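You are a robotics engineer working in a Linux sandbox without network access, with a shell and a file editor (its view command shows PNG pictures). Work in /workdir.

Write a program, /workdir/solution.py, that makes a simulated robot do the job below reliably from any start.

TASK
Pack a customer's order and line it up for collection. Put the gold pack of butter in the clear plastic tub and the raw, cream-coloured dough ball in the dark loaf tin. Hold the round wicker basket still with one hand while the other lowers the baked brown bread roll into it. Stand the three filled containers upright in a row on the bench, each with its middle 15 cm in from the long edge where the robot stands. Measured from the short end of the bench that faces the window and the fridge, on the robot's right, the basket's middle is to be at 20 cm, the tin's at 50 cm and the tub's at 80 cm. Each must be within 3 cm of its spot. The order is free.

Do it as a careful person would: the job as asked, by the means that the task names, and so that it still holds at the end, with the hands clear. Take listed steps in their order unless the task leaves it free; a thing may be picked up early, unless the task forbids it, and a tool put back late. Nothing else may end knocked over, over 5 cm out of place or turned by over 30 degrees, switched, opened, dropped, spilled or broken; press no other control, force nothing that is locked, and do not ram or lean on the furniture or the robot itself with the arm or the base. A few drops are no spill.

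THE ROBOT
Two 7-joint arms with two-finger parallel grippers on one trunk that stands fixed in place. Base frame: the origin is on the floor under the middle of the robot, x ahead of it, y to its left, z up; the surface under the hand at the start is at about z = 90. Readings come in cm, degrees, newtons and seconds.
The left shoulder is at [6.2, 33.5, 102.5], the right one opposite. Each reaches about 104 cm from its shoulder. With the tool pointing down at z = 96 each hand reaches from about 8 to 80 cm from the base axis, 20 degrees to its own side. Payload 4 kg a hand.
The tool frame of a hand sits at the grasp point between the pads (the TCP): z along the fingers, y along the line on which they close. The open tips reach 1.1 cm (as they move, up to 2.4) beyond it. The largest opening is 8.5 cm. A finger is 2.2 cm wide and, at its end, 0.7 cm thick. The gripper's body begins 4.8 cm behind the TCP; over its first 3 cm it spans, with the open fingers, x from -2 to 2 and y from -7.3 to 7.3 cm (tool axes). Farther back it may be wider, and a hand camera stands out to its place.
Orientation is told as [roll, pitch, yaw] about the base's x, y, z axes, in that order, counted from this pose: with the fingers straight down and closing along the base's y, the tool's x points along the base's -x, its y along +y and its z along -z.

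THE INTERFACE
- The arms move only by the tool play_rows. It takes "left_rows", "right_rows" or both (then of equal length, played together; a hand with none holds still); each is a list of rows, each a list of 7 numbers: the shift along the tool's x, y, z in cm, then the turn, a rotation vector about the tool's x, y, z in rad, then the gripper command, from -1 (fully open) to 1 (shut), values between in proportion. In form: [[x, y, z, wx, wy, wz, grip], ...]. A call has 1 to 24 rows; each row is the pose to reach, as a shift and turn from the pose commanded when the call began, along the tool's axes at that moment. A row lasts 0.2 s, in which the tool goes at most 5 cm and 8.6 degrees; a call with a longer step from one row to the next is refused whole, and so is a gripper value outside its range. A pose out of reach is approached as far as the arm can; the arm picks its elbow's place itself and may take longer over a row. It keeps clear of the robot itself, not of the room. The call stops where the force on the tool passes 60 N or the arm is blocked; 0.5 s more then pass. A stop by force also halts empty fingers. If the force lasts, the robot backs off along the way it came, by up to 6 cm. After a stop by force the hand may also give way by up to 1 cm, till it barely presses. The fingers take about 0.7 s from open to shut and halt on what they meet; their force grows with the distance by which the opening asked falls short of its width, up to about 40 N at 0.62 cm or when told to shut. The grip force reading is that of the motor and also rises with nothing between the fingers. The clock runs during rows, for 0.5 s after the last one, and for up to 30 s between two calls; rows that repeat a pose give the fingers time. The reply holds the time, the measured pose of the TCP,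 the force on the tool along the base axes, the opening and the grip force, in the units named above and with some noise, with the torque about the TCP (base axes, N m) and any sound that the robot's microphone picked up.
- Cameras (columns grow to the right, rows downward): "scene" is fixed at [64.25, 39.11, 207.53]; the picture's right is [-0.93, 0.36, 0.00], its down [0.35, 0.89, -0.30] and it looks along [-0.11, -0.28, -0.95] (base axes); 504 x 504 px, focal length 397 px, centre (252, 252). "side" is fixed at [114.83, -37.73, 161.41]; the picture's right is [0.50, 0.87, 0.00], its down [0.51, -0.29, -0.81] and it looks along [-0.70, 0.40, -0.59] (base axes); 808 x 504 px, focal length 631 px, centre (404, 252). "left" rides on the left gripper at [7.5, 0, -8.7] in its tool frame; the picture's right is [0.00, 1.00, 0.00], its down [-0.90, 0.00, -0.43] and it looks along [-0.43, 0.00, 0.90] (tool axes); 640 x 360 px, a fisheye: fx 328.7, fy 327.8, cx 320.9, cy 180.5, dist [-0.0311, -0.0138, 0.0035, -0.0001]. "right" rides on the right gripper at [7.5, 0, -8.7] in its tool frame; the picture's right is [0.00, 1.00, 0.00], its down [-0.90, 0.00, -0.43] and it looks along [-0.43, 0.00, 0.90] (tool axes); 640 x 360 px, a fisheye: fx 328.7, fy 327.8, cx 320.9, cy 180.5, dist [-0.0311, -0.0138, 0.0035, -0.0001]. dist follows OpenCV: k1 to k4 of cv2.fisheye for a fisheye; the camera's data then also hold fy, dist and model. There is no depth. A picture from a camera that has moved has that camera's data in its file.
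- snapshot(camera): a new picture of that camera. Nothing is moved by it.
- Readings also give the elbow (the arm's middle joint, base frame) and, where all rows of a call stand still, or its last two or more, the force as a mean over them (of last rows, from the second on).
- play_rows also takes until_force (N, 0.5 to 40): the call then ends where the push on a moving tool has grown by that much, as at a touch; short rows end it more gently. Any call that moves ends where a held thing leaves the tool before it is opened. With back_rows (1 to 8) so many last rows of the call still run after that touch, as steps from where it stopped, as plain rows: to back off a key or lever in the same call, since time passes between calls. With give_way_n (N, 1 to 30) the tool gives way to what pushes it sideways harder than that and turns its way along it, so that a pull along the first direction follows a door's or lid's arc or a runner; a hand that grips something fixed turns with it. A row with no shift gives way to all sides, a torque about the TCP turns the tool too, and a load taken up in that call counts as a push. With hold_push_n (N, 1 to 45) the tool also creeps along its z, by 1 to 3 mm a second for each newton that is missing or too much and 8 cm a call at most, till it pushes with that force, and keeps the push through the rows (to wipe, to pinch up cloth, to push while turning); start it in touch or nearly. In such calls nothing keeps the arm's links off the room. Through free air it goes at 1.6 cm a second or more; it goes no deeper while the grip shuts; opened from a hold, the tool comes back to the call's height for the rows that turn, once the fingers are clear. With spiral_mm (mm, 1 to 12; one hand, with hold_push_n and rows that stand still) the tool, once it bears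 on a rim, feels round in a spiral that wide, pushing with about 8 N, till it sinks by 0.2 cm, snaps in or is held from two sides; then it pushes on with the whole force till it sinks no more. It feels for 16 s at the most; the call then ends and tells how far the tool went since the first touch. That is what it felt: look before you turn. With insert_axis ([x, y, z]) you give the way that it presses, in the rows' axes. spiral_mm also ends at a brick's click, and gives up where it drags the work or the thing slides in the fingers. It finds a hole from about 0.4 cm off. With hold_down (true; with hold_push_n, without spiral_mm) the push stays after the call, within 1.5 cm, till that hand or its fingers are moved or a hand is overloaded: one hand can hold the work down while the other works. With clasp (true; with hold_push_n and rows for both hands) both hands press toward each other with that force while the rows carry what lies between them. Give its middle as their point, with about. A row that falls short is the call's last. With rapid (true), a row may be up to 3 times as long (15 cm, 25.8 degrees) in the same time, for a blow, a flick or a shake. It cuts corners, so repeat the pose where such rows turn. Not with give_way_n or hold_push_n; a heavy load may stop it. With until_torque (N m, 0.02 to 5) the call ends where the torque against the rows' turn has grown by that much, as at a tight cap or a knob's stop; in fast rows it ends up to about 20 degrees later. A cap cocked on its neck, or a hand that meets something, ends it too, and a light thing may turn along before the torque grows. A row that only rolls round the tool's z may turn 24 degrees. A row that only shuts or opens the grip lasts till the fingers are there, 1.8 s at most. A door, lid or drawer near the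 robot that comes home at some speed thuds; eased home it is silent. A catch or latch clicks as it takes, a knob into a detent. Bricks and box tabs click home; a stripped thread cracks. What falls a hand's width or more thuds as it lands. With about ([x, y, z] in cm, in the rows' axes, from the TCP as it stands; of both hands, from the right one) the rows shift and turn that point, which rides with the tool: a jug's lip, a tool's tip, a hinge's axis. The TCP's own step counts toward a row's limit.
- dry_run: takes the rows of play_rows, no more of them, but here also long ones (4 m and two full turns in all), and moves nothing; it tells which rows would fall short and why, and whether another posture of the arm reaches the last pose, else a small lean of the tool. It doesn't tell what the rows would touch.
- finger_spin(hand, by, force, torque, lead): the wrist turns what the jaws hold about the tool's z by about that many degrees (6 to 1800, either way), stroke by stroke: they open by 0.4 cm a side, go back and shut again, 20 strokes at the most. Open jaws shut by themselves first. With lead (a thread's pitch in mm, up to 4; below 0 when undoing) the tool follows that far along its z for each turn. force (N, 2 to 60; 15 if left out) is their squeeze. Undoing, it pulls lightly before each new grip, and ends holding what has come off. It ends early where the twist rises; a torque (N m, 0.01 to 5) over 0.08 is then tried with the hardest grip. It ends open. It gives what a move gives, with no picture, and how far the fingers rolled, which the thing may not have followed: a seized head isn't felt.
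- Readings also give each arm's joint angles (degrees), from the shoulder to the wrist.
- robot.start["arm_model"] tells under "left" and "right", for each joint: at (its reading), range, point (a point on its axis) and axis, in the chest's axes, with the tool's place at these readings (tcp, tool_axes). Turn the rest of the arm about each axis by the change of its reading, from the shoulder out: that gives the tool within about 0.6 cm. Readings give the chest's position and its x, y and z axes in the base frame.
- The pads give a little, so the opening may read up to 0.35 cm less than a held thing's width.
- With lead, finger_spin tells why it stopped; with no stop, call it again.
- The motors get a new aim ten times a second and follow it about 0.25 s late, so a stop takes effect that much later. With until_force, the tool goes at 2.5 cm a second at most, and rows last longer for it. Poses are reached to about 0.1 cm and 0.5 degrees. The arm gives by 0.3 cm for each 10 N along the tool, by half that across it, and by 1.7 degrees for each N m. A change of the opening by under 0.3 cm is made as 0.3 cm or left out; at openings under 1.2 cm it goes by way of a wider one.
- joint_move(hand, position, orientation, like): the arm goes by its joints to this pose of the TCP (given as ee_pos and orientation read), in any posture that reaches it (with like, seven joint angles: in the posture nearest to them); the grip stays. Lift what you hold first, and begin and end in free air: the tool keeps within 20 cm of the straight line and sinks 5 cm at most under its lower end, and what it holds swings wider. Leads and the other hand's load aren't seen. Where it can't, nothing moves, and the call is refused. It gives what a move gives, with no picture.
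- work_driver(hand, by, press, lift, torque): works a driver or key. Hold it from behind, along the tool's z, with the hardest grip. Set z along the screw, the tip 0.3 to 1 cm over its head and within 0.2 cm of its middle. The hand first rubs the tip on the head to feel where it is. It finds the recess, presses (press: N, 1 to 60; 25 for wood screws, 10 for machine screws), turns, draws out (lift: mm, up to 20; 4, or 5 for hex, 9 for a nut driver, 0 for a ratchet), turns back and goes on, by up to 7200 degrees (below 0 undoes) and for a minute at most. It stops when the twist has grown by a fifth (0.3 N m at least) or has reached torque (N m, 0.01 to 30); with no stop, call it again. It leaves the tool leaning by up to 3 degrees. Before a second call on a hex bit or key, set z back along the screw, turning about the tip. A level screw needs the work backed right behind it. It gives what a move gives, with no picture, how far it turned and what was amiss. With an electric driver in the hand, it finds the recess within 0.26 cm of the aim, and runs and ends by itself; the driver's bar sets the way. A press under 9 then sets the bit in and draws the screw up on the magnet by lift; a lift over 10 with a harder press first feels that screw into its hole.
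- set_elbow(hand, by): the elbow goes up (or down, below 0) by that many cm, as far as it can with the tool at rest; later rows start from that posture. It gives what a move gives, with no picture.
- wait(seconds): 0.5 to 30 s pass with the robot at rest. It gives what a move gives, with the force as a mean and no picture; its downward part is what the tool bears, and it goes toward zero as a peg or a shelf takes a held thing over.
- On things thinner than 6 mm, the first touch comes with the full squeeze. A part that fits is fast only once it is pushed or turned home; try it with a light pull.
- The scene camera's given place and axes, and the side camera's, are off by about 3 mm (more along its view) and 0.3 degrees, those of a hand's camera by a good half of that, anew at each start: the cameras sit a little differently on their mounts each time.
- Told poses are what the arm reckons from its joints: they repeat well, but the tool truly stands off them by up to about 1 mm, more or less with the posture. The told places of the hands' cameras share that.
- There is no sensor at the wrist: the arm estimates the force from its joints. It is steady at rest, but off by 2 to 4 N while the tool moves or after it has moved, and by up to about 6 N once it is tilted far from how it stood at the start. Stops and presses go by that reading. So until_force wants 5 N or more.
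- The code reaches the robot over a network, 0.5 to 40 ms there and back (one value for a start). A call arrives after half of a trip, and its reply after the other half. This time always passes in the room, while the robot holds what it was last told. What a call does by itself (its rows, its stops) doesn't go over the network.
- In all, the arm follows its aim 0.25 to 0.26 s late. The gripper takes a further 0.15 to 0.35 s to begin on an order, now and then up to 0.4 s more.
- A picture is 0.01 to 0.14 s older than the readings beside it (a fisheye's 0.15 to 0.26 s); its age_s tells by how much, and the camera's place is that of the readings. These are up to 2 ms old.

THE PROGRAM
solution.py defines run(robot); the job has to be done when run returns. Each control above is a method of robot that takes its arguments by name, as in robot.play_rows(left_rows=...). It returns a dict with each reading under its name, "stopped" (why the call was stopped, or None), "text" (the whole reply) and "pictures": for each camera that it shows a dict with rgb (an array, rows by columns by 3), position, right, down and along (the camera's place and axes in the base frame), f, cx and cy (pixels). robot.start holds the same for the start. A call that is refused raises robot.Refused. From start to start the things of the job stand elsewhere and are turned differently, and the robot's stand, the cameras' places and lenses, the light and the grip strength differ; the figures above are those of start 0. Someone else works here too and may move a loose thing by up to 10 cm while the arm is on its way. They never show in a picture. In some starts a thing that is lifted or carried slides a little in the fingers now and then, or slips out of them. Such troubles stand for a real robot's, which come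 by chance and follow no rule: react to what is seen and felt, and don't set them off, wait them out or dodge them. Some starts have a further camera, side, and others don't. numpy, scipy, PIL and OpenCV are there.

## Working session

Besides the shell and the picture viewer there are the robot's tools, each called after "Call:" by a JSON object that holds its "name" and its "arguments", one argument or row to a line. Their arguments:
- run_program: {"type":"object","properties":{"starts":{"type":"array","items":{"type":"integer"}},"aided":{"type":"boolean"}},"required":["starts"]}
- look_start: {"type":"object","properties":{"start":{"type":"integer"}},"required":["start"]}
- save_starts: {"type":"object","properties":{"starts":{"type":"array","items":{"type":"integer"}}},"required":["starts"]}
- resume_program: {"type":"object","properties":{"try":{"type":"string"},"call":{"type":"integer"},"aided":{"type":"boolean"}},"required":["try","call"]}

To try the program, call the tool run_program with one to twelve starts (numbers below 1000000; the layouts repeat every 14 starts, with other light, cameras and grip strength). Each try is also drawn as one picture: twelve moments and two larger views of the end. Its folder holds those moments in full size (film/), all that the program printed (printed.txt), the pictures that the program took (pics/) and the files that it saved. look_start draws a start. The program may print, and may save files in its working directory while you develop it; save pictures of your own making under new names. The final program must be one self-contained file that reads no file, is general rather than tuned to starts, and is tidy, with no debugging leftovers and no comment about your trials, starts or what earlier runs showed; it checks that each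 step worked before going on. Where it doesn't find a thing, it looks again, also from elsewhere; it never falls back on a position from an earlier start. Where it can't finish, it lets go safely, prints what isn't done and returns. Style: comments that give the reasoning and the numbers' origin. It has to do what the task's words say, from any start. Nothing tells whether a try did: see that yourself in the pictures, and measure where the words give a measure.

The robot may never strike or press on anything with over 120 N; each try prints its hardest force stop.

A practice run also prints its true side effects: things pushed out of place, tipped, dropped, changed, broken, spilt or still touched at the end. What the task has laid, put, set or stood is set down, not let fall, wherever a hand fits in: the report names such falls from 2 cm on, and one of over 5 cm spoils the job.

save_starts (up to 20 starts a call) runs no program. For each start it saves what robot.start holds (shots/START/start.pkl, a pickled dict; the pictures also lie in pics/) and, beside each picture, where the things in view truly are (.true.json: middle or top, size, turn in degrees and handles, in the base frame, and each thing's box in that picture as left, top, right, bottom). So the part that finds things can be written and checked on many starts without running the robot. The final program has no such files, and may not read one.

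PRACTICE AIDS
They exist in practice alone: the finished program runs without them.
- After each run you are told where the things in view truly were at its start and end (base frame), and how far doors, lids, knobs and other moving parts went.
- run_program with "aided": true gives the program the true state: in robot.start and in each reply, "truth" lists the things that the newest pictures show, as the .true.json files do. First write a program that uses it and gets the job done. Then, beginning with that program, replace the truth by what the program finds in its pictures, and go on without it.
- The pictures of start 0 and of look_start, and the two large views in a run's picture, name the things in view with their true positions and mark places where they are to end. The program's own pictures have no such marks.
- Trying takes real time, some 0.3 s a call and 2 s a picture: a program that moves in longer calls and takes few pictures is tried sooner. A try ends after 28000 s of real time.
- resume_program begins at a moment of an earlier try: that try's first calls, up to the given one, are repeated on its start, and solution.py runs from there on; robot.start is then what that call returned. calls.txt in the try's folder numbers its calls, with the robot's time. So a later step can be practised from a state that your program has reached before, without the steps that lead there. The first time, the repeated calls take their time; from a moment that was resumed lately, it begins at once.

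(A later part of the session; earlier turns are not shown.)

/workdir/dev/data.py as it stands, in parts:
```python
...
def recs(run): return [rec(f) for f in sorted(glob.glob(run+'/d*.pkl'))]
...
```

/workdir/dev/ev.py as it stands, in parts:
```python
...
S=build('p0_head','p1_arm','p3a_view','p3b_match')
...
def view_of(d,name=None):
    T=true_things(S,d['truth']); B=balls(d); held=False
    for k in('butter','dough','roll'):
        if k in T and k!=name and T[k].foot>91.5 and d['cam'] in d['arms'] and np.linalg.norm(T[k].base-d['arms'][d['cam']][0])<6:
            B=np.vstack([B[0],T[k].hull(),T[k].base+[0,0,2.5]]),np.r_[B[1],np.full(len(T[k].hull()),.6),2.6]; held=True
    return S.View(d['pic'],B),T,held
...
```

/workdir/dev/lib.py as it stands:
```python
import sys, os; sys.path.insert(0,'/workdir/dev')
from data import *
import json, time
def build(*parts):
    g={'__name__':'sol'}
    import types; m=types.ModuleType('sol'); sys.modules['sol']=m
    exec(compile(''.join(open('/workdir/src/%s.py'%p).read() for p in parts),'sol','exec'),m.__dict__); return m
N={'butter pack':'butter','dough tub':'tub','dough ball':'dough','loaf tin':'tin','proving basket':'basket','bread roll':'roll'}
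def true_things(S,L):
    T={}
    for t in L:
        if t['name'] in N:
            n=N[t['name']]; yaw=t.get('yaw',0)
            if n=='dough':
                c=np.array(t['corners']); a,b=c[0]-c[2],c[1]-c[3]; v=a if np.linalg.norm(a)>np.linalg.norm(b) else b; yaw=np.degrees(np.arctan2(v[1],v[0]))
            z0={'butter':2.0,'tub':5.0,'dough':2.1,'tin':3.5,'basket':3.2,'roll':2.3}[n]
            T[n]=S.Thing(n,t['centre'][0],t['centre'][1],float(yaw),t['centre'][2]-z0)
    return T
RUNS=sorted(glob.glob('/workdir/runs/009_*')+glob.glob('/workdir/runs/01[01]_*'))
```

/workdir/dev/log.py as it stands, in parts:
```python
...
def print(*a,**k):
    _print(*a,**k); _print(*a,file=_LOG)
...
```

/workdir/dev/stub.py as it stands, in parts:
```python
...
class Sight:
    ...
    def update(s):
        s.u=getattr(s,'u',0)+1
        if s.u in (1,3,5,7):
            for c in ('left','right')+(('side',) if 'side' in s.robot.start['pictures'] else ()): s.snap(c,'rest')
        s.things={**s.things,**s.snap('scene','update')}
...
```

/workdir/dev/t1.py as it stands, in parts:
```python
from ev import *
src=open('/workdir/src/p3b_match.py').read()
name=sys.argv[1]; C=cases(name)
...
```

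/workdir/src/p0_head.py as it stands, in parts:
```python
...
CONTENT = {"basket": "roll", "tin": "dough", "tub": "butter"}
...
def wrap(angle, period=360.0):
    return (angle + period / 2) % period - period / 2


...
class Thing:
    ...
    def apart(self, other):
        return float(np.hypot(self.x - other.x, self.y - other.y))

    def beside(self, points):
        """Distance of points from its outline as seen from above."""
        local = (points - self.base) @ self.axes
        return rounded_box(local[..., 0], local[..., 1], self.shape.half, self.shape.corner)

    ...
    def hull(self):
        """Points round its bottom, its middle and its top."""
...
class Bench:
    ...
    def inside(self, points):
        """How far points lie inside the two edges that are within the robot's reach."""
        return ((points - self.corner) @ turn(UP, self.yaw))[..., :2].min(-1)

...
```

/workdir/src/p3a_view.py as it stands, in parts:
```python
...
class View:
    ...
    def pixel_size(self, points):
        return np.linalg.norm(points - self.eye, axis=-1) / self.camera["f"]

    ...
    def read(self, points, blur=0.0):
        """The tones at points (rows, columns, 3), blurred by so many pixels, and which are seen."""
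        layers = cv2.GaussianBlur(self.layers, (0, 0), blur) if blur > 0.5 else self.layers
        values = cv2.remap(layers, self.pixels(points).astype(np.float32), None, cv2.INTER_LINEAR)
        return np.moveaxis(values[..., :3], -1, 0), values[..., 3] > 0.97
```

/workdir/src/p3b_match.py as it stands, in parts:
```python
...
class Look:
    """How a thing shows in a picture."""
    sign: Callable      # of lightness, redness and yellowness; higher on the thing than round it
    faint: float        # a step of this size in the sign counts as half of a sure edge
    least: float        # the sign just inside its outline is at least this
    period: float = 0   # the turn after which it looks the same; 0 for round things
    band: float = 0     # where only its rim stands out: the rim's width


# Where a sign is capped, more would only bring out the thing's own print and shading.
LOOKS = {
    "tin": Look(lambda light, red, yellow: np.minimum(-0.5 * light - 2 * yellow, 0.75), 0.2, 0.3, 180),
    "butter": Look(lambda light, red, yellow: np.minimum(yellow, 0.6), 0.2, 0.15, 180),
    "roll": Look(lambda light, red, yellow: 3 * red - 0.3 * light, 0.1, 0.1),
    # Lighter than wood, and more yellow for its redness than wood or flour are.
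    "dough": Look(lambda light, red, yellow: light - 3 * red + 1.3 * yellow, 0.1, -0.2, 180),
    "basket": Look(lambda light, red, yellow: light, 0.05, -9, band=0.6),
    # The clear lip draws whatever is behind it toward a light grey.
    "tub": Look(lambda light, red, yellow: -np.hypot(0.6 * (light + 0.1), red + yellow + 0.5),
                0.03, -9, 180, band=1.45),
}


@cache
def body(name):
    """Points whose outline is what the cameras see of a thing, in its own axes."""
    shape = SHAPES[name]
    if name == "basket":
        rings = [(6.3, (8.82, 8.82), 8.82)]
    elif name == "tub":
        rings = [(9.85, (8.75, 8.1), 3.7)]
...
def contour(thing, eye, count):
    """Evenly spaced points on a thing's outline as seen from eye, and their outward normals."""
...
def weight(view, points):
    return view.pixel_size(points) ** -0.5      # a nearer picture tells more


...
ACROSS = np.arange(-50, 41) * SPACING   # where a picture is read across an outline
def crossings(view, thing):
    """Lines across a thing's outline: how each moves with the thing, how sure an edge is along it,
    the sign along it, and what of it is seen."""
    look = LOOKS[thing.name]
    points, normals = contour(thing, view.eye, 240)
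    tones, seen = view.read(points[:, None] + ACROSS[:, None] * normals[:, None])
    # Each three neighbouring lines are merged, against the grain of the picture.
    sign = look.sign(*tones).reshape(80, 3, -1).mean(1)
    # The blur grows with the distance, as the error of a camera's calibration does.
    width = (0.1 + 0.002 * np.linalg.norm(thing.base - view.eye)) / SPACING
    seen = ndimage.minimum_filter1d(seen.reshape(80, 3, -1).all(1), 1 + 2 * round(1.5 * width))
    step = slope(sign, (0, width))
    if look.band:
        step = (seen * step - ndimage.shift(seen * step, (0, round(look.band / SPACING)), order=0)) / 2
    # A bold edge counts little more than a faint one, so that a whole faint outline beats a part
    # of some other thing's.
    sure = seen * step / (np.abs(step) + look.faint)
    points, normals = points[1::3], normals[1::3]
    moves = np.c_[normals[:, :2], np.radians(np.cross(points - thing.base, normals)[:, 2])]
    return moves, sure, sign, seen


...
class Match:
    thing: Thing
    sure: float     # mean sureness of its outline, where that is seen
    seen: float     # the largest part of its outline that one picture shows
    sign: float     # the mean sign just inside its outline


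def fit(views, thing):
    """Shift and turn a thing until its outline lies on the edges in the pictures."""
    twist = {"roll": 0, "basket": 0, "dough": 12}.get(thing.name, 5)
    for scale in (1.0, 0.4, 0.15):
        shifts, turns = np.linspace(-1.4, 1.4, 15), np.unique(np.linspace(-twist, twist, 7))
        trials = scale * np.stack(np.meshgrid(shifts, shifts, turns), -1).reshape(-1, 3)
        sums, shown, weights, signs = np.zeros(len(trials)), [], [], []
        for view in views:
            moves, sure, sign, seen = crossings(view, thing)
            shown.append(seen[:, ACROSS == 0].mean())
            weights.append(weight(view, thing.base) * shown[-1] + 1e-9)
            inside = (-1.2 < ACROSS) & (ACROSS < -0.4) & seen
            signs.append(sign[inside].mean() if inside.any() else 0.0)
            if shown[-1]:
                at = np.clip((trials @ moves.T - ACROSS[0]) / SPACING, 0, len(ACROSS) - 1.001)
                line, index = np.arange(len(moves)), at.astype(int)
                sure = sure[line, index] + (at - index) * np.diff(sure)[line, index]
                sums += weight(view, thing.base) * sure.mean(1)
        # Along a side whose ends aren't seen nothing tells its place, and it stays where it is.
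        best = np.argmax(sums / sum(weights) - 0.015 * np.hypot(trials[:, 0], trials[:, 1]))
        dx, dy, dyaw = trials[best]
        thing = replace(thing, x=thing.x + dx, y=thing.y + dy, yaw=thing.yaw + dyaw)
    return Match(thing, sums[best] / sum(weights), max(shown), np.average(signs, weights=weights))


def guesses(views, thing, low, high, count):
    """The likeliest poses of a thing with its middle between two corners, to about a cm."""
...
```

View /workdir/tmp/a.png

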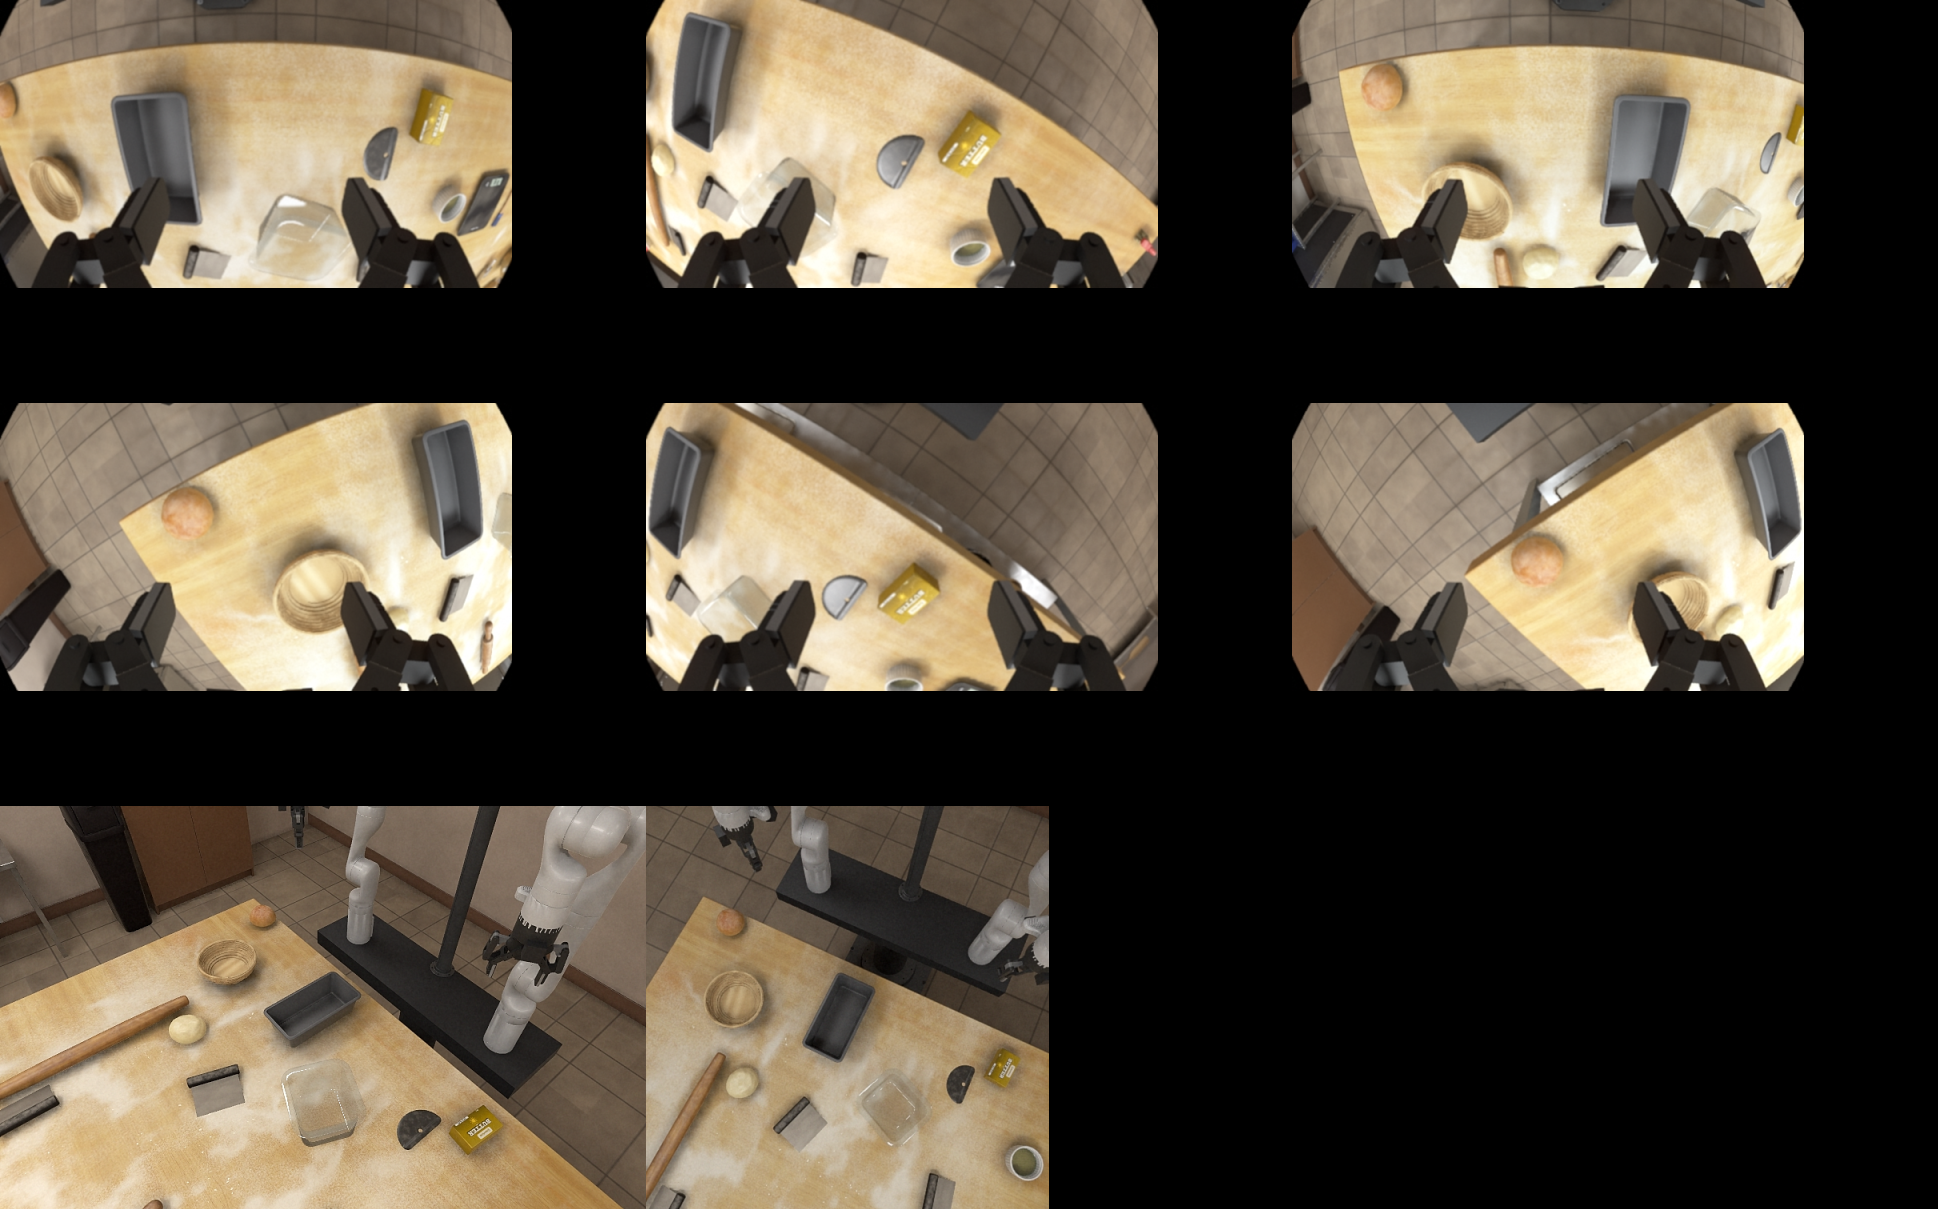

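```bash
cd /workdir && cat > dev/g1.py <<'E'
from ev import *
def sets(run):
    R=recs(run); out={}
    sv=[d for d in R if d['tag']=='survey']; up=[d for d in R if d['tag']=='update']
    out['survey']=sv+up[:1]; out['scene']=up[:1]
    return out
def test(ds,label,names=('tub','basket','tin','butter','roll','dough')):
    V=[view_of(d)[0] for d in ds]; T={}
    for d in ds: T.update(true_things(S,d['truth']))
    c=ds[0]['bench']; res={}
    for n in names:
        t=T[n]; G=S.guesses(V,S.Thing(n,0,0),(c[0]+2,c[1]+2),(95,75),4)
        M=[S.fit(V,g) for g in G]
        good=[(k,m) for k,m in enumerate(M) if m.thing.apart(t)<2]; bad=[m for m in M if m.thing.apart(t)>3]
        b=max(bad,key=lambda m:m.sure) if bad else None
        if good:
            k,m=good[0]; res[n]=[k,m.thing.apart(t),S.wrap(m.thing.yaw-t.yaw,180) if n in('tub','tin','butter') else 0,m.sure,m.sign,m.seen]+([b.sure,b.sign] if b else [0,0])
        else:
            m=S.fit(V,t); res[n]=[9,m.thing.apart(t),0,m.sure,m.sign,m.seen,b.sure,b.sign]
    return res
if __name__=='__main__':
    A={}
    t0=time.time()
    for run in RUNS:
        for k,ds in sets(run).items():
            for n,r in test(ds,k).items(): A.setdefault((k,n),[]).append(r)
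    print(time.time()-t0)
    for key in sorted(A):
        E=np.array(A[key]); print(key,'rank',E[:,0].astype(int).tolist(),'\n   err mean/max %.2f %.2f yaw max %.0f  sure %.2f..%.2f sign %.2f..%.2f seen %.2f | false sure max %.2f margin min %.2f, sign %.2f..%.2f'%(E[:,1].mean(),E[:,1].max(),np.abs(E[:,2]).max(),E[:,3].min(),E[:,3].max(),E[:,4].min(),E[:,4].max(),E[:,5].min(),E[:,6].max(),(E[:,3]-E[:,6]).min(),E[:,7].min(),E[:,7].max()))
E
python3 dev/g1.py
```

```text
88.65188193321228
('scene', 'basket') rank [0, 0, 0, 0, 0, 0, 0, 0, 0, 0, 0, 0, 0, 0, 0, 0, 0, 0, 0] 
   err mean/max 0.54 0.98 yaw max 0  sure 0.72..0.83 sign -0.31..-0.19 seen 1.00 | false sure max 0.43 margin min 0.36, sign -0.33..0.02
('scene', 'butter') rank [0, 0, 0, 0, 0, 0, 0, 0, 0, 0, 0, 0, 0, 0, 0, 0, 0, 0, 0] 
   err mean/max 0.63 1.02 yaw max 5  sure 0.53..0.71 sign 0.44..0.59 seen 1.00 | false sure max 0.36 margin min 0.26, sign 0.02..0.29
('scene', 'dough') rank [0, 0, 0, 0, 0, 0, 0, 0, 0, 0, 0, 0, 0, 0, 0, 0, 0, 0, 0] 
   err mean/max 0.61 1.29 yaw max 0  sure 0.72..0.79 sign 0.06..0.25 seen 1.00 | false sure max 0.75 margin min -0.02, sign -0.14..0.24
('scene', 'roll') rank [0, 0, 0, 0, 0, 0, 0, 0, 0, 0, 0, 0, 0, 0, 0, 0, 0, 0, 0] 
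   err mean/max 0.67 1.15 yaw max 0  sure 0.66..0.83 sign 0.63..0.88 seen 1.00 | false sure max 0.50 margin min 0.20, sign 0.27..0.51
('scene', 'tin') rank [0, 0, 0, 0, 0, 0, 0, 0, 0, 0, 0, 0, 0, 0, 0, 0, 0, 0, 0] 
   err mean/max 0.54 0.87 yaw max 1  sure 0.65..0.70 sign 0.71..0.73 seen 1.00 | false sure max 0.38 margin min 0.32, sign 0.35..0.64
('scene', 'tub') rank [1, 0, 0, 0, 0, 1, 0, 0, 0, 0, 0, 0, 0, 0, 0, 0, 0, 0, 0] 
   err mean/max 0.49 0.79 yaw max 2  sure 0.48..0.69 sign -0.43..-0.35 seen 1.00 | false sure max 0.53 margin min 0.03, sign -0.69..-0.39
('survey', 'basket') rank [0, 0, 0, 0, 0, 0, 0, 0, 0, 0, 0, 0, 0, 0, 0, 0, 0, 0, 0] 
   err mean/max 0.32 0.79 yaw max 0  sure 0.30..0.61 sign -0.22..-0.09 seen 1.00 | false sure max 0.23 margin min 0.17, sign -0.55..0.15
('survey', 'butter') rank [0, 0, 0, 0, 0, 1, 0, 0, 0, 0, 3, 0, 0, 0, 0, 9, 0, 0, 0] 
   err mean/max 0.28 0.66 yaw max 5  sure 0.24..0.54 sign 0.20..0.54 seen 1.00 | false sure max 0.28 margin min 0.09, sign 0.09..0.34
('survey', 'dough') rank [0, 1, 1, 0, 0, 0, 1, 0, 1, 1, 1, 0, 1, 1, 1, 0, 1, 1, 1] 
   err mean/max 0.56 1.00 yaw max 0  sure 0.36..0.60 sign -0.09..0.14 seen 1.00 | false sure max 0.48 margin min -0.03, sign -0.21..0.13
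('survey', 'roll') rank [0, 0, 0, 0, 0, 0, 0, 0, 0, 0, 0, 0, 0, 0, 0, 0, 0, 0, 0] 
   err mean/max 0.26 0.81 yaw max 0  sure 0.54..0.69 sign 0.65..0.73 seen 1.00 | false sure max 0.45 margin min 0.15, sign 0.27..0.46
('survey', 'tin') rank [0, 0, 0, 0, 0, 0, 0, 0, 0, 0, 0, 0, 0, 0, 0, 0, 0, 0, 0] 
   err mean/max 0.20 0.41 yaw max 1  sure 0.44..0.57 sign 0.61..0.69 seen 1.00 | false sure max 0.30 margin min 0.19, sign 0.21..0.61
('survey', 'tub') rank [0, 0, 0, 0, 0, 0, 0, 0, 0, 0, 0, 0, 0, 0, 0, 0, 0, 0, 0] 
   err mean/max 0.32 0.66 yaw max 4  sure 0.28..0.52 sign -0.41..-0.36 seen 1.00 | false sure max 0.55 margin min -0.10, sign -0.63..-0.39
```

```bash
cd /workdir && cat > dev/g2.py <<'E'
from ev import *
from g1 import sets
for run in RUNS:
    for k,ds in sets(run).items():
        V=[view_of(d)[0] for d in ds]; T={}
        for d in ds: T.update(true_things(S,d['truth']))
        c=ds[0]['bench']
        for n in('tub','dough'):
            t=T[n]; G=S.guesses(V,S.Thing(n,0,0),(c[0]+2,c[1]+2),(95,75),4); M=[S.fit(V,g) for g in G]
            g=S.fit(V,t)
            for m in M:
                if m.thing.apart(t)>3 and m.sure>g.sure-.15:
                    near=min(T.values(),key=lambda o:o.apart(m.thing))
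                    print(run[14:],k,n,'true %.2f'%g.sure,'false %.2f %.2f seen %.2f at'%(m.sure,m.sign,m.seen),np.round(m.thing.base-c,0)[:2],near.name,round(near.apart(m.thing)))
E
python3 dev/g2.py
```

```text
009_start1 survey tub true 0.38 false 0.33 -0.55 seen 0.91 at [67. 28.] dough 24
009_start1 survey tub true 0.38 false 0.27 -0.54 seen 1.00 at [63. 28.] dough 22
009_start1 survey dough true 0.53 false 0.41 -0.15 seen 1.00 at [30. 28.] basket 0
009_start1 scene tub true 0.48 false 0.44 -0.47 seen 1.00 at [26. 52.] tin 4
009_start1 scene tub true 0.48 false 0.42 -0.53 seen 1.00 at [18. 49.] tin 4
009_start1 scene tub true 0.48 false 0.37 -0.52 seen 1.00 at [19. 52.] tin 3
009_start1 scene dough true 0.74 false 0.73 -0.01 seen 1.00 at [ 33. 126.] butter 21
010_start12 survey dough true 0.55 false 0.45 -0.16 seen 1.00 at [30. 23.] basket 1
010_start12 scene tub true 0.58 false 0.48 -0.46 seen 1.00 at [29. 42.] roll 5
010_start13 survey dough true 0.44 false 0.44 -0.09 seen 1.00 at [29. 19.] basket 1
010_start13 survey dough true 0.44 false 0.32 -0.18 seen 1.00 at [16. 25.] roll 10
010_start2 survey tub true 0.31 false 0.20 -0.56 seen 1.00 at [49. 43.] dough 1
010_start2 survey tub true 0.31 false 0.23 -0.64 seen 1.00 at [ 11. 115.] butter 26
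010_start2 survey tub true 0.31 false 0.25 -0.57 seen 1.00 at [57. 42.] dough 9
010_start2 survey dough true 0.35 false 0.40 -0.10 seen 1.00 at [25. 25.] basket 1
010_start2 survey dough true 0.35 false 0.32 0.16 seen 1.00 at [18. 92.] butter 1
010_start2 survey dough true 0.35 false 0.27 -0.03 seen 1.00 at [5. 6.] roll 19
010_start2 scene tub true 0.57 false 0.43 -0.39 seen 1.00 at [27. 56.] tin 5
010_start2 scene tub true 0.57 false 0.43 -0.41 seen 1.00 at [27. 52.] tin 5
010_start7 survey tub true 0.45 false 0.55 -0.48 seen 0.86 at [ 30. 135.] tub 57
010_start7 scene tub true 0.55 false 0.40 -0.46 seen 1.00 at [20. 50.] tin 3
010_start8 survey tub true 0.38 false 0.34 -0.49 seen 1.00 at [69. 28.] dough 25
010_start8 survey tub true 0.38 false 0.36 -0.39 seen 1.00 at [67. 88.] butter 28
010_start8 survey dough true 0.54 false 0.44 -0.15 seen 1.00 at [30. 38.] basket 1
010_start8 scene tub true 0.51 false 0.48 -0.53 seen 1.00 at [25. 55.] tin 5
010_start8 scene tub true 0.51 false 0.37 -0.51 seen 1.00 at [25. 58.] tin 5
010_start8 scene tub true 0.51 false 0.44 -0.62 seen 1.00 at [12. 71.] tin 16
010_start9 survey tub true 0.29 false 0.30 -0.61 seen 1.00 at [63. 42.] dough 15
010_start9 survey tub true 0.29 false 0.22 -0.63 seen 1.00 at [57. 43.] dough 9
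010_start9 survey dough true 0.51 false 0.43 -0.16 seen 1.00 at [31. 34.] basket 1
010_start9 scene dough true 0.74 false 0.73 -0.04 seen 1.00 at [ 33. 126.] butter 24
011_start10 survey tub true 0.37 false 0.44 -0.41 seen 0.81 at [67. 90.] tub 28
011_start10 survey tub true 0.37 false 0.25 -0.63 seen 1.00 at [ 8. 41.] tin 17
011_start10 survey tub true 0.37 false 0.24 -0.56 seen 1.00 at [63. 44.] dough 15
011_start10 survey dough true 0.48 false 0.38 -0.15 seen 1.00 at [30. 28.] basket 2
011_start10 survey dough true 0.48 false 0.42 0.11 seen 1.00 at [ 5. 71.] butter 1
011_start10 scene tub true 0.58 false 0.44 -0.46 seen 1.00 at [28. 48.] tin 5
011_start10 scene tub true 0.58 false 0.48 -0.60 seen 1.00 at [12. 47.] tin 11
011_start10 scene dough true 0.76 false 0.70 0.09 seen 1.00 at [ 5. 71.] butter 1
011_start11 survey dough true 0.56 false 0.42 -0.15 seen 1.00 at [29. 28.] basket 1
011_start11 survey dough true 0.56 false 0.46 0.09 seen 1.00 at [ 5. 73.] butter 1
011_start11 scene tub true 0.62 false 0.49 -0.46 seen 1.00 at [31. 52.] tin 5
011_start11 scene tub true 0.62 false 0.52 -0.62 seen 1.00 at [ 9. 34.] roll 5
011_start11 scene dough true 0.78 false 0.65 0.11 seen 1.00 at [ 5. 74.] butter 1
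011_start14 survey tub true 0.35 false 0.30 -0.51 seen 1.00 at [64. 87.] tub 26
011_start14 survey tub true 0.35 false 0.28 -0.53 seen 1.00 at [67. 27.] dough 24
011_start14 survey tub true 0.35 false 0.29 -0.67 seen 1.00 at [  8. 113.] butter 14
011_start14 survey dough true 0.54 false 0.47 0.13 seen 1.00 at [ 21. 111.] butter 1
011_start14 survey dough true 0.54 false 0.43 -0.16 seen 1.00 at [31. 28.] basket 1
011_start14 scene tub true 0.58 false 0.50 -0.47 seen 1.00 at [31. 46.] tin 4
011_start14 scene tub true 0.58 false 0.47 -0.47 seen 1.00 at [23. 49.] tin 4
011_start14 scene tub true 0.58 false 0.44 -0.52 seen 1.00 at [34. 34.] basket 6
011_start14 scene dough true 0.74 false 0.61 0.12 seen 1.00 at [ 21. 111.] butter 1
011_start22 survey dough true 0.55 false 0.46 -0.14 seen 1.00 at [29. 38.] basket 1
011_start22 scene tub true 0.57 false 0.47 -0.48 seen 1.00 at [25. 55.] tin 5
011_start22 scene tub true 0.57 false 0.42 -0.46 seen 1.00 at [24. 59.] tin 5
011_start22 scene tub true 0.57 false 0.46 -0.58 seen 1.00 at [11. 71.] tin 17
011_start22 scene dough true 0.74 false 0.70 -0.14 seen 1.00 at [ 32. 127.] butter 37
011_start23 scene tub true 0.62 false 0.53 -0.57 seen 1.00 at [ 9. 50.] tin 19
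011_start23 scene dough true 0.76 false 0.73 -0.05 seen 1.00 at [ 33. 126.] butter 23
011_start3 survey dough true 0.51 false 0.42 -0.19 seen 1.00 at [29. 36.] basket 2
011_start3 scene dough true 0.73 false 0.75 0.04 seen 1.00 at [ 33. 128.] tub 40
011_start35 scene dough true 0.73 false 0.61 0.24 seen 1.00 at [19. 73.] butter 1
011_start4 survey dough true 0.54 false 0.42 -0.12 seen 1.00 at [27. 31.] basket 1
011_start4 survey dough true 0.54 false 0.40 0.14 seen 1.00 at [15. 92.] butter 1
011_start4 scene tub true 0.62 false 0.50 -0.43 seen 1.00 at [29. 53.] tin 4
011_start47 survey tub true 0.37 false 0.35 -0.58 seen 1.00 at [ 11. 105.] butter 5
011_start47 survey tub true 0.37 false 0.32 -0.68 seen 1.00 at [ 12. 111.] butter 1
011_start47 survey dough true 0.54 false 0.41 -0.09 seen 1.00 at [26. 30.] basket 1
011_start47 survey dough true 0.54 false 0.39 0.13 seen 1.00 at [ 11. 110.] butter 0
011_start47 scene tub true 0.64 false 0.52 -0.57 seen 1.00 at [ 11. 105.] butter 6
011_start5 survey tub true 0.35 false 0.25 -0.52 seen 0.74 at [ 27. 124.] butter 22
011_start5 survey tub true 0.35 false 0.41 -0.50 seen 0.84 at [ 29. 134.] butter 30
011_start5 survey dough true 0.55 false 0.48 -0.11 seen 1.00 at [26. 30.] basket 1
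011_start5 scene tub true 0.59 false 0.44 -0.42 seen 1.00 at [23. 63.] tin 4
011_start5 scene dough true 0.77 false 0.63 -0.08 seen 1.00 at [ 33. 127.] butter 27
011_start59 survey dough true 0.51 false 0.41 -0.21 seen 1.00 at [30. 36.] basket 2
011_start59 scene dough true 0.73 false 0.72 0.07 seen 1.00 at [ 33. 127.] tub 40
011_start6 survey tub true 0.36 false 0.32 -0.56 seen 1.00 at [63. 41.] dough 15
011_start6 survey tub true 0.36 false 0.24 -0.47 seen 1.00 at [28. 50.] tin 2
011_start6 survey tub true 0.36 false 0.26 -0.54 seen 1.00 at [63. 27.] dough 22
011_start6 survey dough true 0.49 false 0.39 -0.19 seen 1.00 at [34. 17.] basket 1
011_start6 survey dough true 0.49 false 0.34 -0.25 seen 1.00 at [5. 6.] roll 9
011_start6 scene tub true 0.62 false 0.50 -0.44 seen 1.00 at [30. 50.] tin 4
011_start6 scene dough true 0.73 false 0.75 0.02 seen 1.00 at [ 32. 126.] butter 45
```

```bash
cd /workdir && cat > dev/g3.py <<'E'
from ev import *
# interior tones of true things, by camera kind
A={}
def inner(v,t):
    p,n=S.contour(t,v.eye,40); rng=np.arange(.7,2.6,.3) if t.name not in S.CONTENT else np.arange(.3,1.2,.2)
    tones,seen=v.read(p[:,None]-rng[:,None]*n[:,None])
    return (np.median(tones[:,seen],axis=1),seen.mean()) if seen.mean()>.5 else (None,0)
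for run in RUNS:
    for d in recs(run):
        if run.endswith('start6') and int(d['file'][-7:-4])>42: continue
        v,T,held=view_of(d)
        for n,t in T.items():
            if t.foot>91.5: continue
            cos=(v.eye[2]-90)/np.linalg.norm(v.eye-t.base)
            if cos<.6: continue
            m,s=inner(v,t)
            if m is not None: A.setdefault((n+('*' if t.foot>90.25 else ''),'fix' if d['cam'] in('scene','side') else 'hand'),[]).append(m)
        if d['cam']=='scene':
            c=d['bench']; m,s=inner(v,S.Thing('dough',c[0]+33,c[1]+126.5))
            if m is not None: A.setdefault(('ramekin','fix'),[]).append(m)
for k in sorted(A):
    E=np.array(A[k]); print('%-16s'%str(k),len(E),' | '.join(str(np.percentile(E[:,i],[0,3,50,97,100])) for i in range(3)))
E
python3 dev/g3.py
```

```text
('basket', 'fix') 176 [-0.39 -0.38 -0.29 -0.13 -0.05] | [0.04 0.05 0.07 0.13 0.17] | [0.06 0.08 0.1  0.12 0.13]
('basket', 'hand') 225 [-0.51 -0.38 -0.18  0.01  0.17] | [-0.02  0.01  0.06  0.09  0.1 ] | [-0.02  0.01  0.09  0.13  0.14]
('butter', 'fix') 144 [-0.89 -0.84 -0.65 -0.51 -0.48] | [0.07 0.08 0.09 0.16 0.19] | [0.59 0.63 0.93 1.39 1.55]
('butter', 'hand') 161 [-1.1  -0.83 -0.5  -0.09  0.  ] | [-0.    0.03  0.1   0.14  0.18] | [0.21 0.36 0.7  1.38 1.64]
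('butter*', 'fix') 36 [-0.8  -0.8  -0.64 -0.43 -0.41] | [0.02 0.03 0.09 0.11 0.2 ] | [0.13 0.18 0.85 1.05 1.07]
('butter*', 'hand') 55 [-0.79 -0.76 -0.47 -0.22 -0.1 ] | [0.02 0.05 0.1  0.12 0.13] | [0.3  0.32 0.66 1.23 1.26]
('dough', 'fix') 113 [0.01 0.05 0.14 0.21 0.22] | [-0.05 -0.05 -0.04 -0.02 -0.01] | [-0.09 -0.08  0.    0.05  0.07]
('dough', 'hand') 102 [-0.06 -0.05  0.06  0.14  0.16] | [-0.1  -0.07 -0.03 -0.    0.  ] | [-0.12 -0.06 -0.    0.05  0.06]
('dough*', 'fix') 72 [-0.81 -0.34 -0.05  0.04  0.05] | [-0.04 -0.04 -0.03 -0.02  0.05] | [-0.04 -0.02  0.02  0.04  0.04]
('dough*', 'hand') 91 [-1.13 -0.77 -0.1   0.1   0.1 ] | [-0.05 -0.05 -0.02  0.01  0.03] | [-0.07 -0.07 -0.01  0.02  0.02]
('ramekin', 'fix') 88 [-0.54 -0.53 -0.43 -0.21 -0.2 ] | [-0.09 -0.09 -0.07  0.02  0.04] | [-0.13 -0.13  0.    0.1   0.1 ]
('roll', 'fix')  31 [-0.39 -0.37 -0.29 -0.23 -0.23] | [0.17 0.17 0.18 0.21 0.26] | [0.1  0.11 0.14 0.22 0.23]
('roll', 'hand') 113 [-0.5  -0.49 -0.27 -0.17 -0.11] | [0.11 0.14 0.19 0.22 0.24] | [-0.02  0.05  0.13  0.19  0.26]
('roll*', 'fix') 143 [-0.38 -0.36 -0.3  -0.23 -0.22] | [0.17 0.18 0.2  0.28 0.29] | [0.11 0.13 0.15 0.21 0.26]
('roll*', 'hand') 130 [-0.5  -0.39 -0.28 -0.03  0.06] | [0.12 0.14 0.2  0.24 0.24] | [0.05 0.07 0.16 0.21 0.25]
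('tin', 'fix')   183 [-1.03 -0.97 -0.77 -0.57 -0.53] | [-0.1  -0.1  -0.08 -0.    0.03] | [-0.23 -0.22 -0.19 -0.16 -0.15]
('tin', 'hand')  303 [-1.07 -0.97 -0.72 -0.42 -0.32] | [-0.12 -0.1  -0.06  0.    0.03] | [-0.27 -0.24 -0.18 -0.06 -0.01]
('tub', 'fix')   181 [-0.39 -0.25 -0.05  0.04  0.08] | [-0.07 -0.06 -0.04  0.01  0.09] | [-0.11 -0.1  -0.07 -0.01 -0.01]
('tub', 'hand')  195 [-0.33 -0.18  0.    0.09  0.14] | [-0.07 -0.06 -0.03  0.01  0.05] | [-0.13 -0.12 -0.06  0.02  0.03]
```

```bash
cd /workdir && python3 - <<'E'
s=open('src/p3b_match.py').read()
s=s.replace("""    least: float        # the sign just inside its outline is at least this
""","""    tones: tuple        # the ranges of lightness, redness and yellowness inside its outline
""")
a=s.index('LOOKS = {'); b=s.index('@cache')
s=s[:a]+'''LOOKS = {
    "tin": Look(lambda light, red, yellow: np.minimum(-0.5 * light - 2 * yellow, 0.75), 0.2,
                ((-2.0, -0.25), (-0.2, 0.08), (-0.4, 0.02)), 180),
    # Lighter than the shade beside it, and than the weave inside.
    "basket": Look(lambda light, red, yellow: light, 0.05,
                   ((-0.7, 0.25), (-0.04, 0.2), (-0.04, 0.2)), band=0.6),
    "butter": Look(lambda light, red, yellow: np.minimum(yellow, 0.6), 0.2,
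                   ((-1.5, 0.1), (-0.05, 0.3), (0.22, 3.0)), 180),
    "roll": Look(lambda light, red, yellow: 3 * red - 0.3 * light, 0.1,
                 ((-0.7, 0.15), (0.1, 0.4), (-0.05, 0.35))),
    # Lighter than wood, and more yellow for its redness than wood or flour are.
    "dough": Look(lambda light, red, yellow: light - 3 * red + 1.3 * yellow, 0.1,
                  ((-0.15, 0.4), (-0.13, 0.02), (-0.14, 0.12)), 180),
    # The clear lip draws whatever is behind it toward a light grey.
    "tub": Look(lambda light, red, yellow: -np.hypot(0.6 * (light + 0.1), red + yellow + 0.5), 0.03,
                ((-0.4, 0.25), (-0.1, 0.1), (-0.17, 0.04)), 180, band=1.45),
}


'''+s[b:]
s=s.replace("""    return view.pixel_size(points) ** -0.5      # a nearer picture tells more
""","""    \"\"\"A picture tells more from near by, and from above, where an error of height matters less.\"\"\"
    rays = view.eye - points
    return view.pixel_size(points) ** -0.5 * (rays[..., 2] / np.linalg.norm(rays, axis=-1)) ** 3
""")
s=s.replace("""    the sign along it, and what of it is seen.\"\"\"""","""    the tones along it, and what of it is seen.\"\"\"""")
s=s.replace("return moves, sure, sign, seen","return moves, sure, tones[:, 1::3], seen")
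s=s.replace("    sign: float     # the mean sign just inside its outline","    tones: np.ndarray   # inside its outline")
s=s.replace("moves, sure, sign, seen = crossings","moves, sure, tones, seen = crossings")
s=s.replace("""            inside = (-1.2 < ACROSS) & (ACROSS < -0.4) & seen
            signs.append(sign[inside].mean() if inside.any() else 0.0)
""","""            inside = (-depth < ACROSS) & (ACROSS < -0.3 * depth) & seen
            signs.append(np.median(tones[:, inside], axis=1) if inside.any() else np.zeros(3))
""")
s=s.replace("    for scale in (1.0, 0.4, 0.15):","    depth = 1.2 if thing.name in CONTENT else 2.5\n    for scale in (1.0, 0.4, 0.15):")
s=s.replace("np.average(signs, weights=weights)","np.average(signs, 0, weights)")
open('src/p3b_match.py','w').write(s)
s=open('dev/g1.py').read()
s=s.replace("M=[S.fit(V,g) for g in G]","M=[S.fit(V,g) for g in G]; ok=lambda m:all(a<v<b for v,(a,b) in zip(m.tones,S.LOOKS[n].tones))")
s=s.replace("if m.thing.apart(t)>3]","if m.thing.apart(t)>3 and ok(m)]").replace("m.sign","ok(m)").replace("b.sign","b.seen")
open('dev/g1.py','w').write(s)
s=open('dev/ev.py').read().replace("m.sign","m.tones[0]"); open('dev/ev.py','w').write(s)
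E
python3 dev/g1.py
```

```text
89.92474389076233
('scene', 'basket') rank [0, 0, 0, 0, 0, 0, 0, 0, 0, 0, 0, 0, 0, 0, 0, 0, 0, 0, 0] 
   err mean/max 0.54 0.98 yaw max 0  sure 0.72..0.83 sign 1.00..1.00 seen 1.00 | false sure max 0.43 margin min 0.36, sign 0.54..1.00
('scene', 'butter') rank [0, 0, 0, 0, 0, 0, 0, 0, 0, 0, 0, 0, 0, 0, 0, 0, 0, 0, 0] 
   err mean/max 0.63 1.02 yaw max 5  sure 0.53..0.71 sign 1.00..1.00 seen 1.00 | false sure max 0.24 margin min 0.39, sign 0.00..1.00
('scene', 'dough') rank [0, 0, 0, 0, 0, 0, 0, 0, 0, 0, 0, 0, 0, 0, 0, 0, 0, 0, 0] 
   err mean/max 0.61 1.29 yaw max 0  sure 0.72..0.79 sign 1.00..1.00 seen 1.00 | false sure max 0.54 margin min 0.21, sign 0.00..1.00
('scene', 'roll') rank [0, 0, 0, 0, 0, 0, 0, 0, 0, 0, 0, 0, 0, 0, 0, 0, 0, 0, 0] 
   err mean/max 0.67 1.15 yaw max 0  sure 0.66..0.83 sign 1.00..1.00 seen 1.00 | false sure max 0.50 margin min 0.20, sign 0.00..1.00
('scene', 'tin') rank [0, 0, 0, 0, 0, 0, 0, 0, 0, 0, 0, 0, 0, 0, 0, 0, 0, 0, 0] 
   err mean/max 0.54 0.87 yaw max 1  sure 0.65..0.70 sign 1.00..1.00 seen 1.00 | false sure max 0.38 margin min 0.32, sign 1.00..1.00
('scene', 'tub') rank [1, 0, 0, 0, 0, 1, 0, 0, 0, 0, 0, 0, 0, 0, 0, 0, 0, 0, 0] 
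   err mean/max 0.49 0.79 yaw max 2  sure 0.48..0.69 sign 1.00..1.00 seen 1.00 | false sure max 0.52 margin min 0.03, sign 0.00..1.00
('survey', 'basket') rank [0, 0, 0, 0, 0, 0, 0, 0, 0, 0, 0, 0, 0, 0, 0, 0, 0, 0, 0] 
   err mean/max 0.37 0.79 yaw max 0  sure 0.39..0.64 sign 1.00..1.00 seen 1.00 | false sure max 0.20 margin min 0.20, sign 1.00..1.00
('survey', 'butter') rank [0, 0, 0, 0, 0, 0, 0, 0, 0, 0, 0, 0, 0, 0, 0, 0, 0, 0, 0] 
   err mean/max 0.31 0.60 yaw max 5  sure 0.28..0.56 sign 1.00..1.00 seen 1.00 | false sure max 0.28 margin min 0.23, sign 0.00..1.00
('survey', 'dough') rank [0, 0, 1, 0, 0, 0, 0, 0, 0, 1, 1, 0, 0, 0, 0, 0, 0, 0, 0] 
   err mean/max 0.54 1.08 yaw max 0  sure 0.49..0.65 sign 1.00..1.00 seen 1.00 | false sure max 0.30 margin min 0.23, sign 0.00..1.00
('survey', 'roll') rank [0, 0, 0, 0, 0, 0, 0, 0, 0, 0, 0, 0, 0, 0, 0, 0, 0, 0, 0] 
   err mean/max 0.26 0.51 yaw max 0  sure 0.54..0.72 sign 1.00..1.00 seen 1.00 | false sure max 0.39 margin min 0.17, sign 0.00..1.00
('survey', 'tin') rank [0, 0, 0, 0, 0, 0, 0, 0, 0, 0, 0, 0, 0, 0, 0, 0, 0, 0, 0] 
   err mean/max 0.20 0.41 yaw max 1  sure 0.48..0.60 sign 1.00..1.00 seen 1.00 | false sure max 0.31 margin min 0.22, sign 0.78..1.00
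('survey', 'tub') rank [0, 0, 0, 0, 0, 0, 0, 0, 0, 0, 0, 0, 0, 0, 0, 0, 0, 0, 0] 
   err mean/max 0.32 0.64 yaw max 3  sure 0.34..0.54 sign 1.00..1.00 seen 1.00 | false sure max 0.44 margin min 0.00, sign 0.00..1.00
```

```bash
cd /workdir && cat > dev/g4.py <<'E'
from ev import *
from g1 import sets
def stats(V,t):
    out=[]
    W=np.zeros(80); A=np.zeros(80); B=np.zeros(80)
    for v in V:
        moves,sure,tones,seen=S.crossings(v,t)
        p,n=S.contour(t,v.eye,240); p=p[1::3]
        ang=((np.degrees(np.arctan2(p[:,1]-t.y,p[:,0]-t.x))%360)/4.5).astype(int)%80
        k=np.flatnonzero(np.abs(S.ACROSS)<.17); s=sure[:,k].max(1); w=seen[:,50]*S.weight(v,t.base)
        np.add.at(W,ang,w); np.add.at(A,ang,w*s)
    sec=A.reshape(10,8).sum(1)/np.maximum(W.reshape(10,8).sum(1),1e-9); ok=W.reshape(10,8).sum(1)>0
    sec=np.sort(sec[ok]); return [sec.mean(),sec[:max(1,len(sec)//2)].mean(),sec[:max(1,len(sec)//3)].mean()]
R={}
for run in RUNS:
    for k,ds in sets(run).items():
        V=[view_of(d)[0] for d in ds]; T={}
        for d in ds: T.update(true_things(S,d['truth']))
        c=ds[0]['bench']
        for n in('tub',):
            t=T[n]; G=S.guesses(V,S.Thing(n,0,0),(c[0]+5,c[1]+5),(95,75),8); M=[S.fit(V,g) for g in G]
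            g=S.fit(V,t); gs=[g.sure]+stats(V,g.thing)
            ok=lambda m:all(a<v<b for v,(a,b) in zip(m.tones,S.LOOKS[n].tones))
            F=[m for m in M if m.thing.apart(t)>3 and ok(m) and all(T[o].beside(m.thing.hull()).min()>-1 and m.thing.beside(T[o].base)>0 for o in('tin','basket','roll','dough'))]
            fs=np.max([[m.sure]+stats(V,m.thing) for m in F] or [[0]*4],axis=0)
            R.setdefault(k,[]).append([gs,fs])
for k in R:
    E=np.array(R[k]); print(k,'true min',E[:,0].min(0),'false max',E[:,1].max(0),'margin min',(E[:,0]-E[:,1]).min(0))
E
python3 dev/g4.py
```

```text
survey true min [0.34 0.43 0.28 0.22] false max [0.44 0.49 0.36 0.32] margin min [0.   0.02 0.08 0.09]
scene true min [0.48 0.51 0.35 0.29] false max [0.52 0.59 0.35 0.3 ] margin min [0.08 0.04 0.14 0.17]
```

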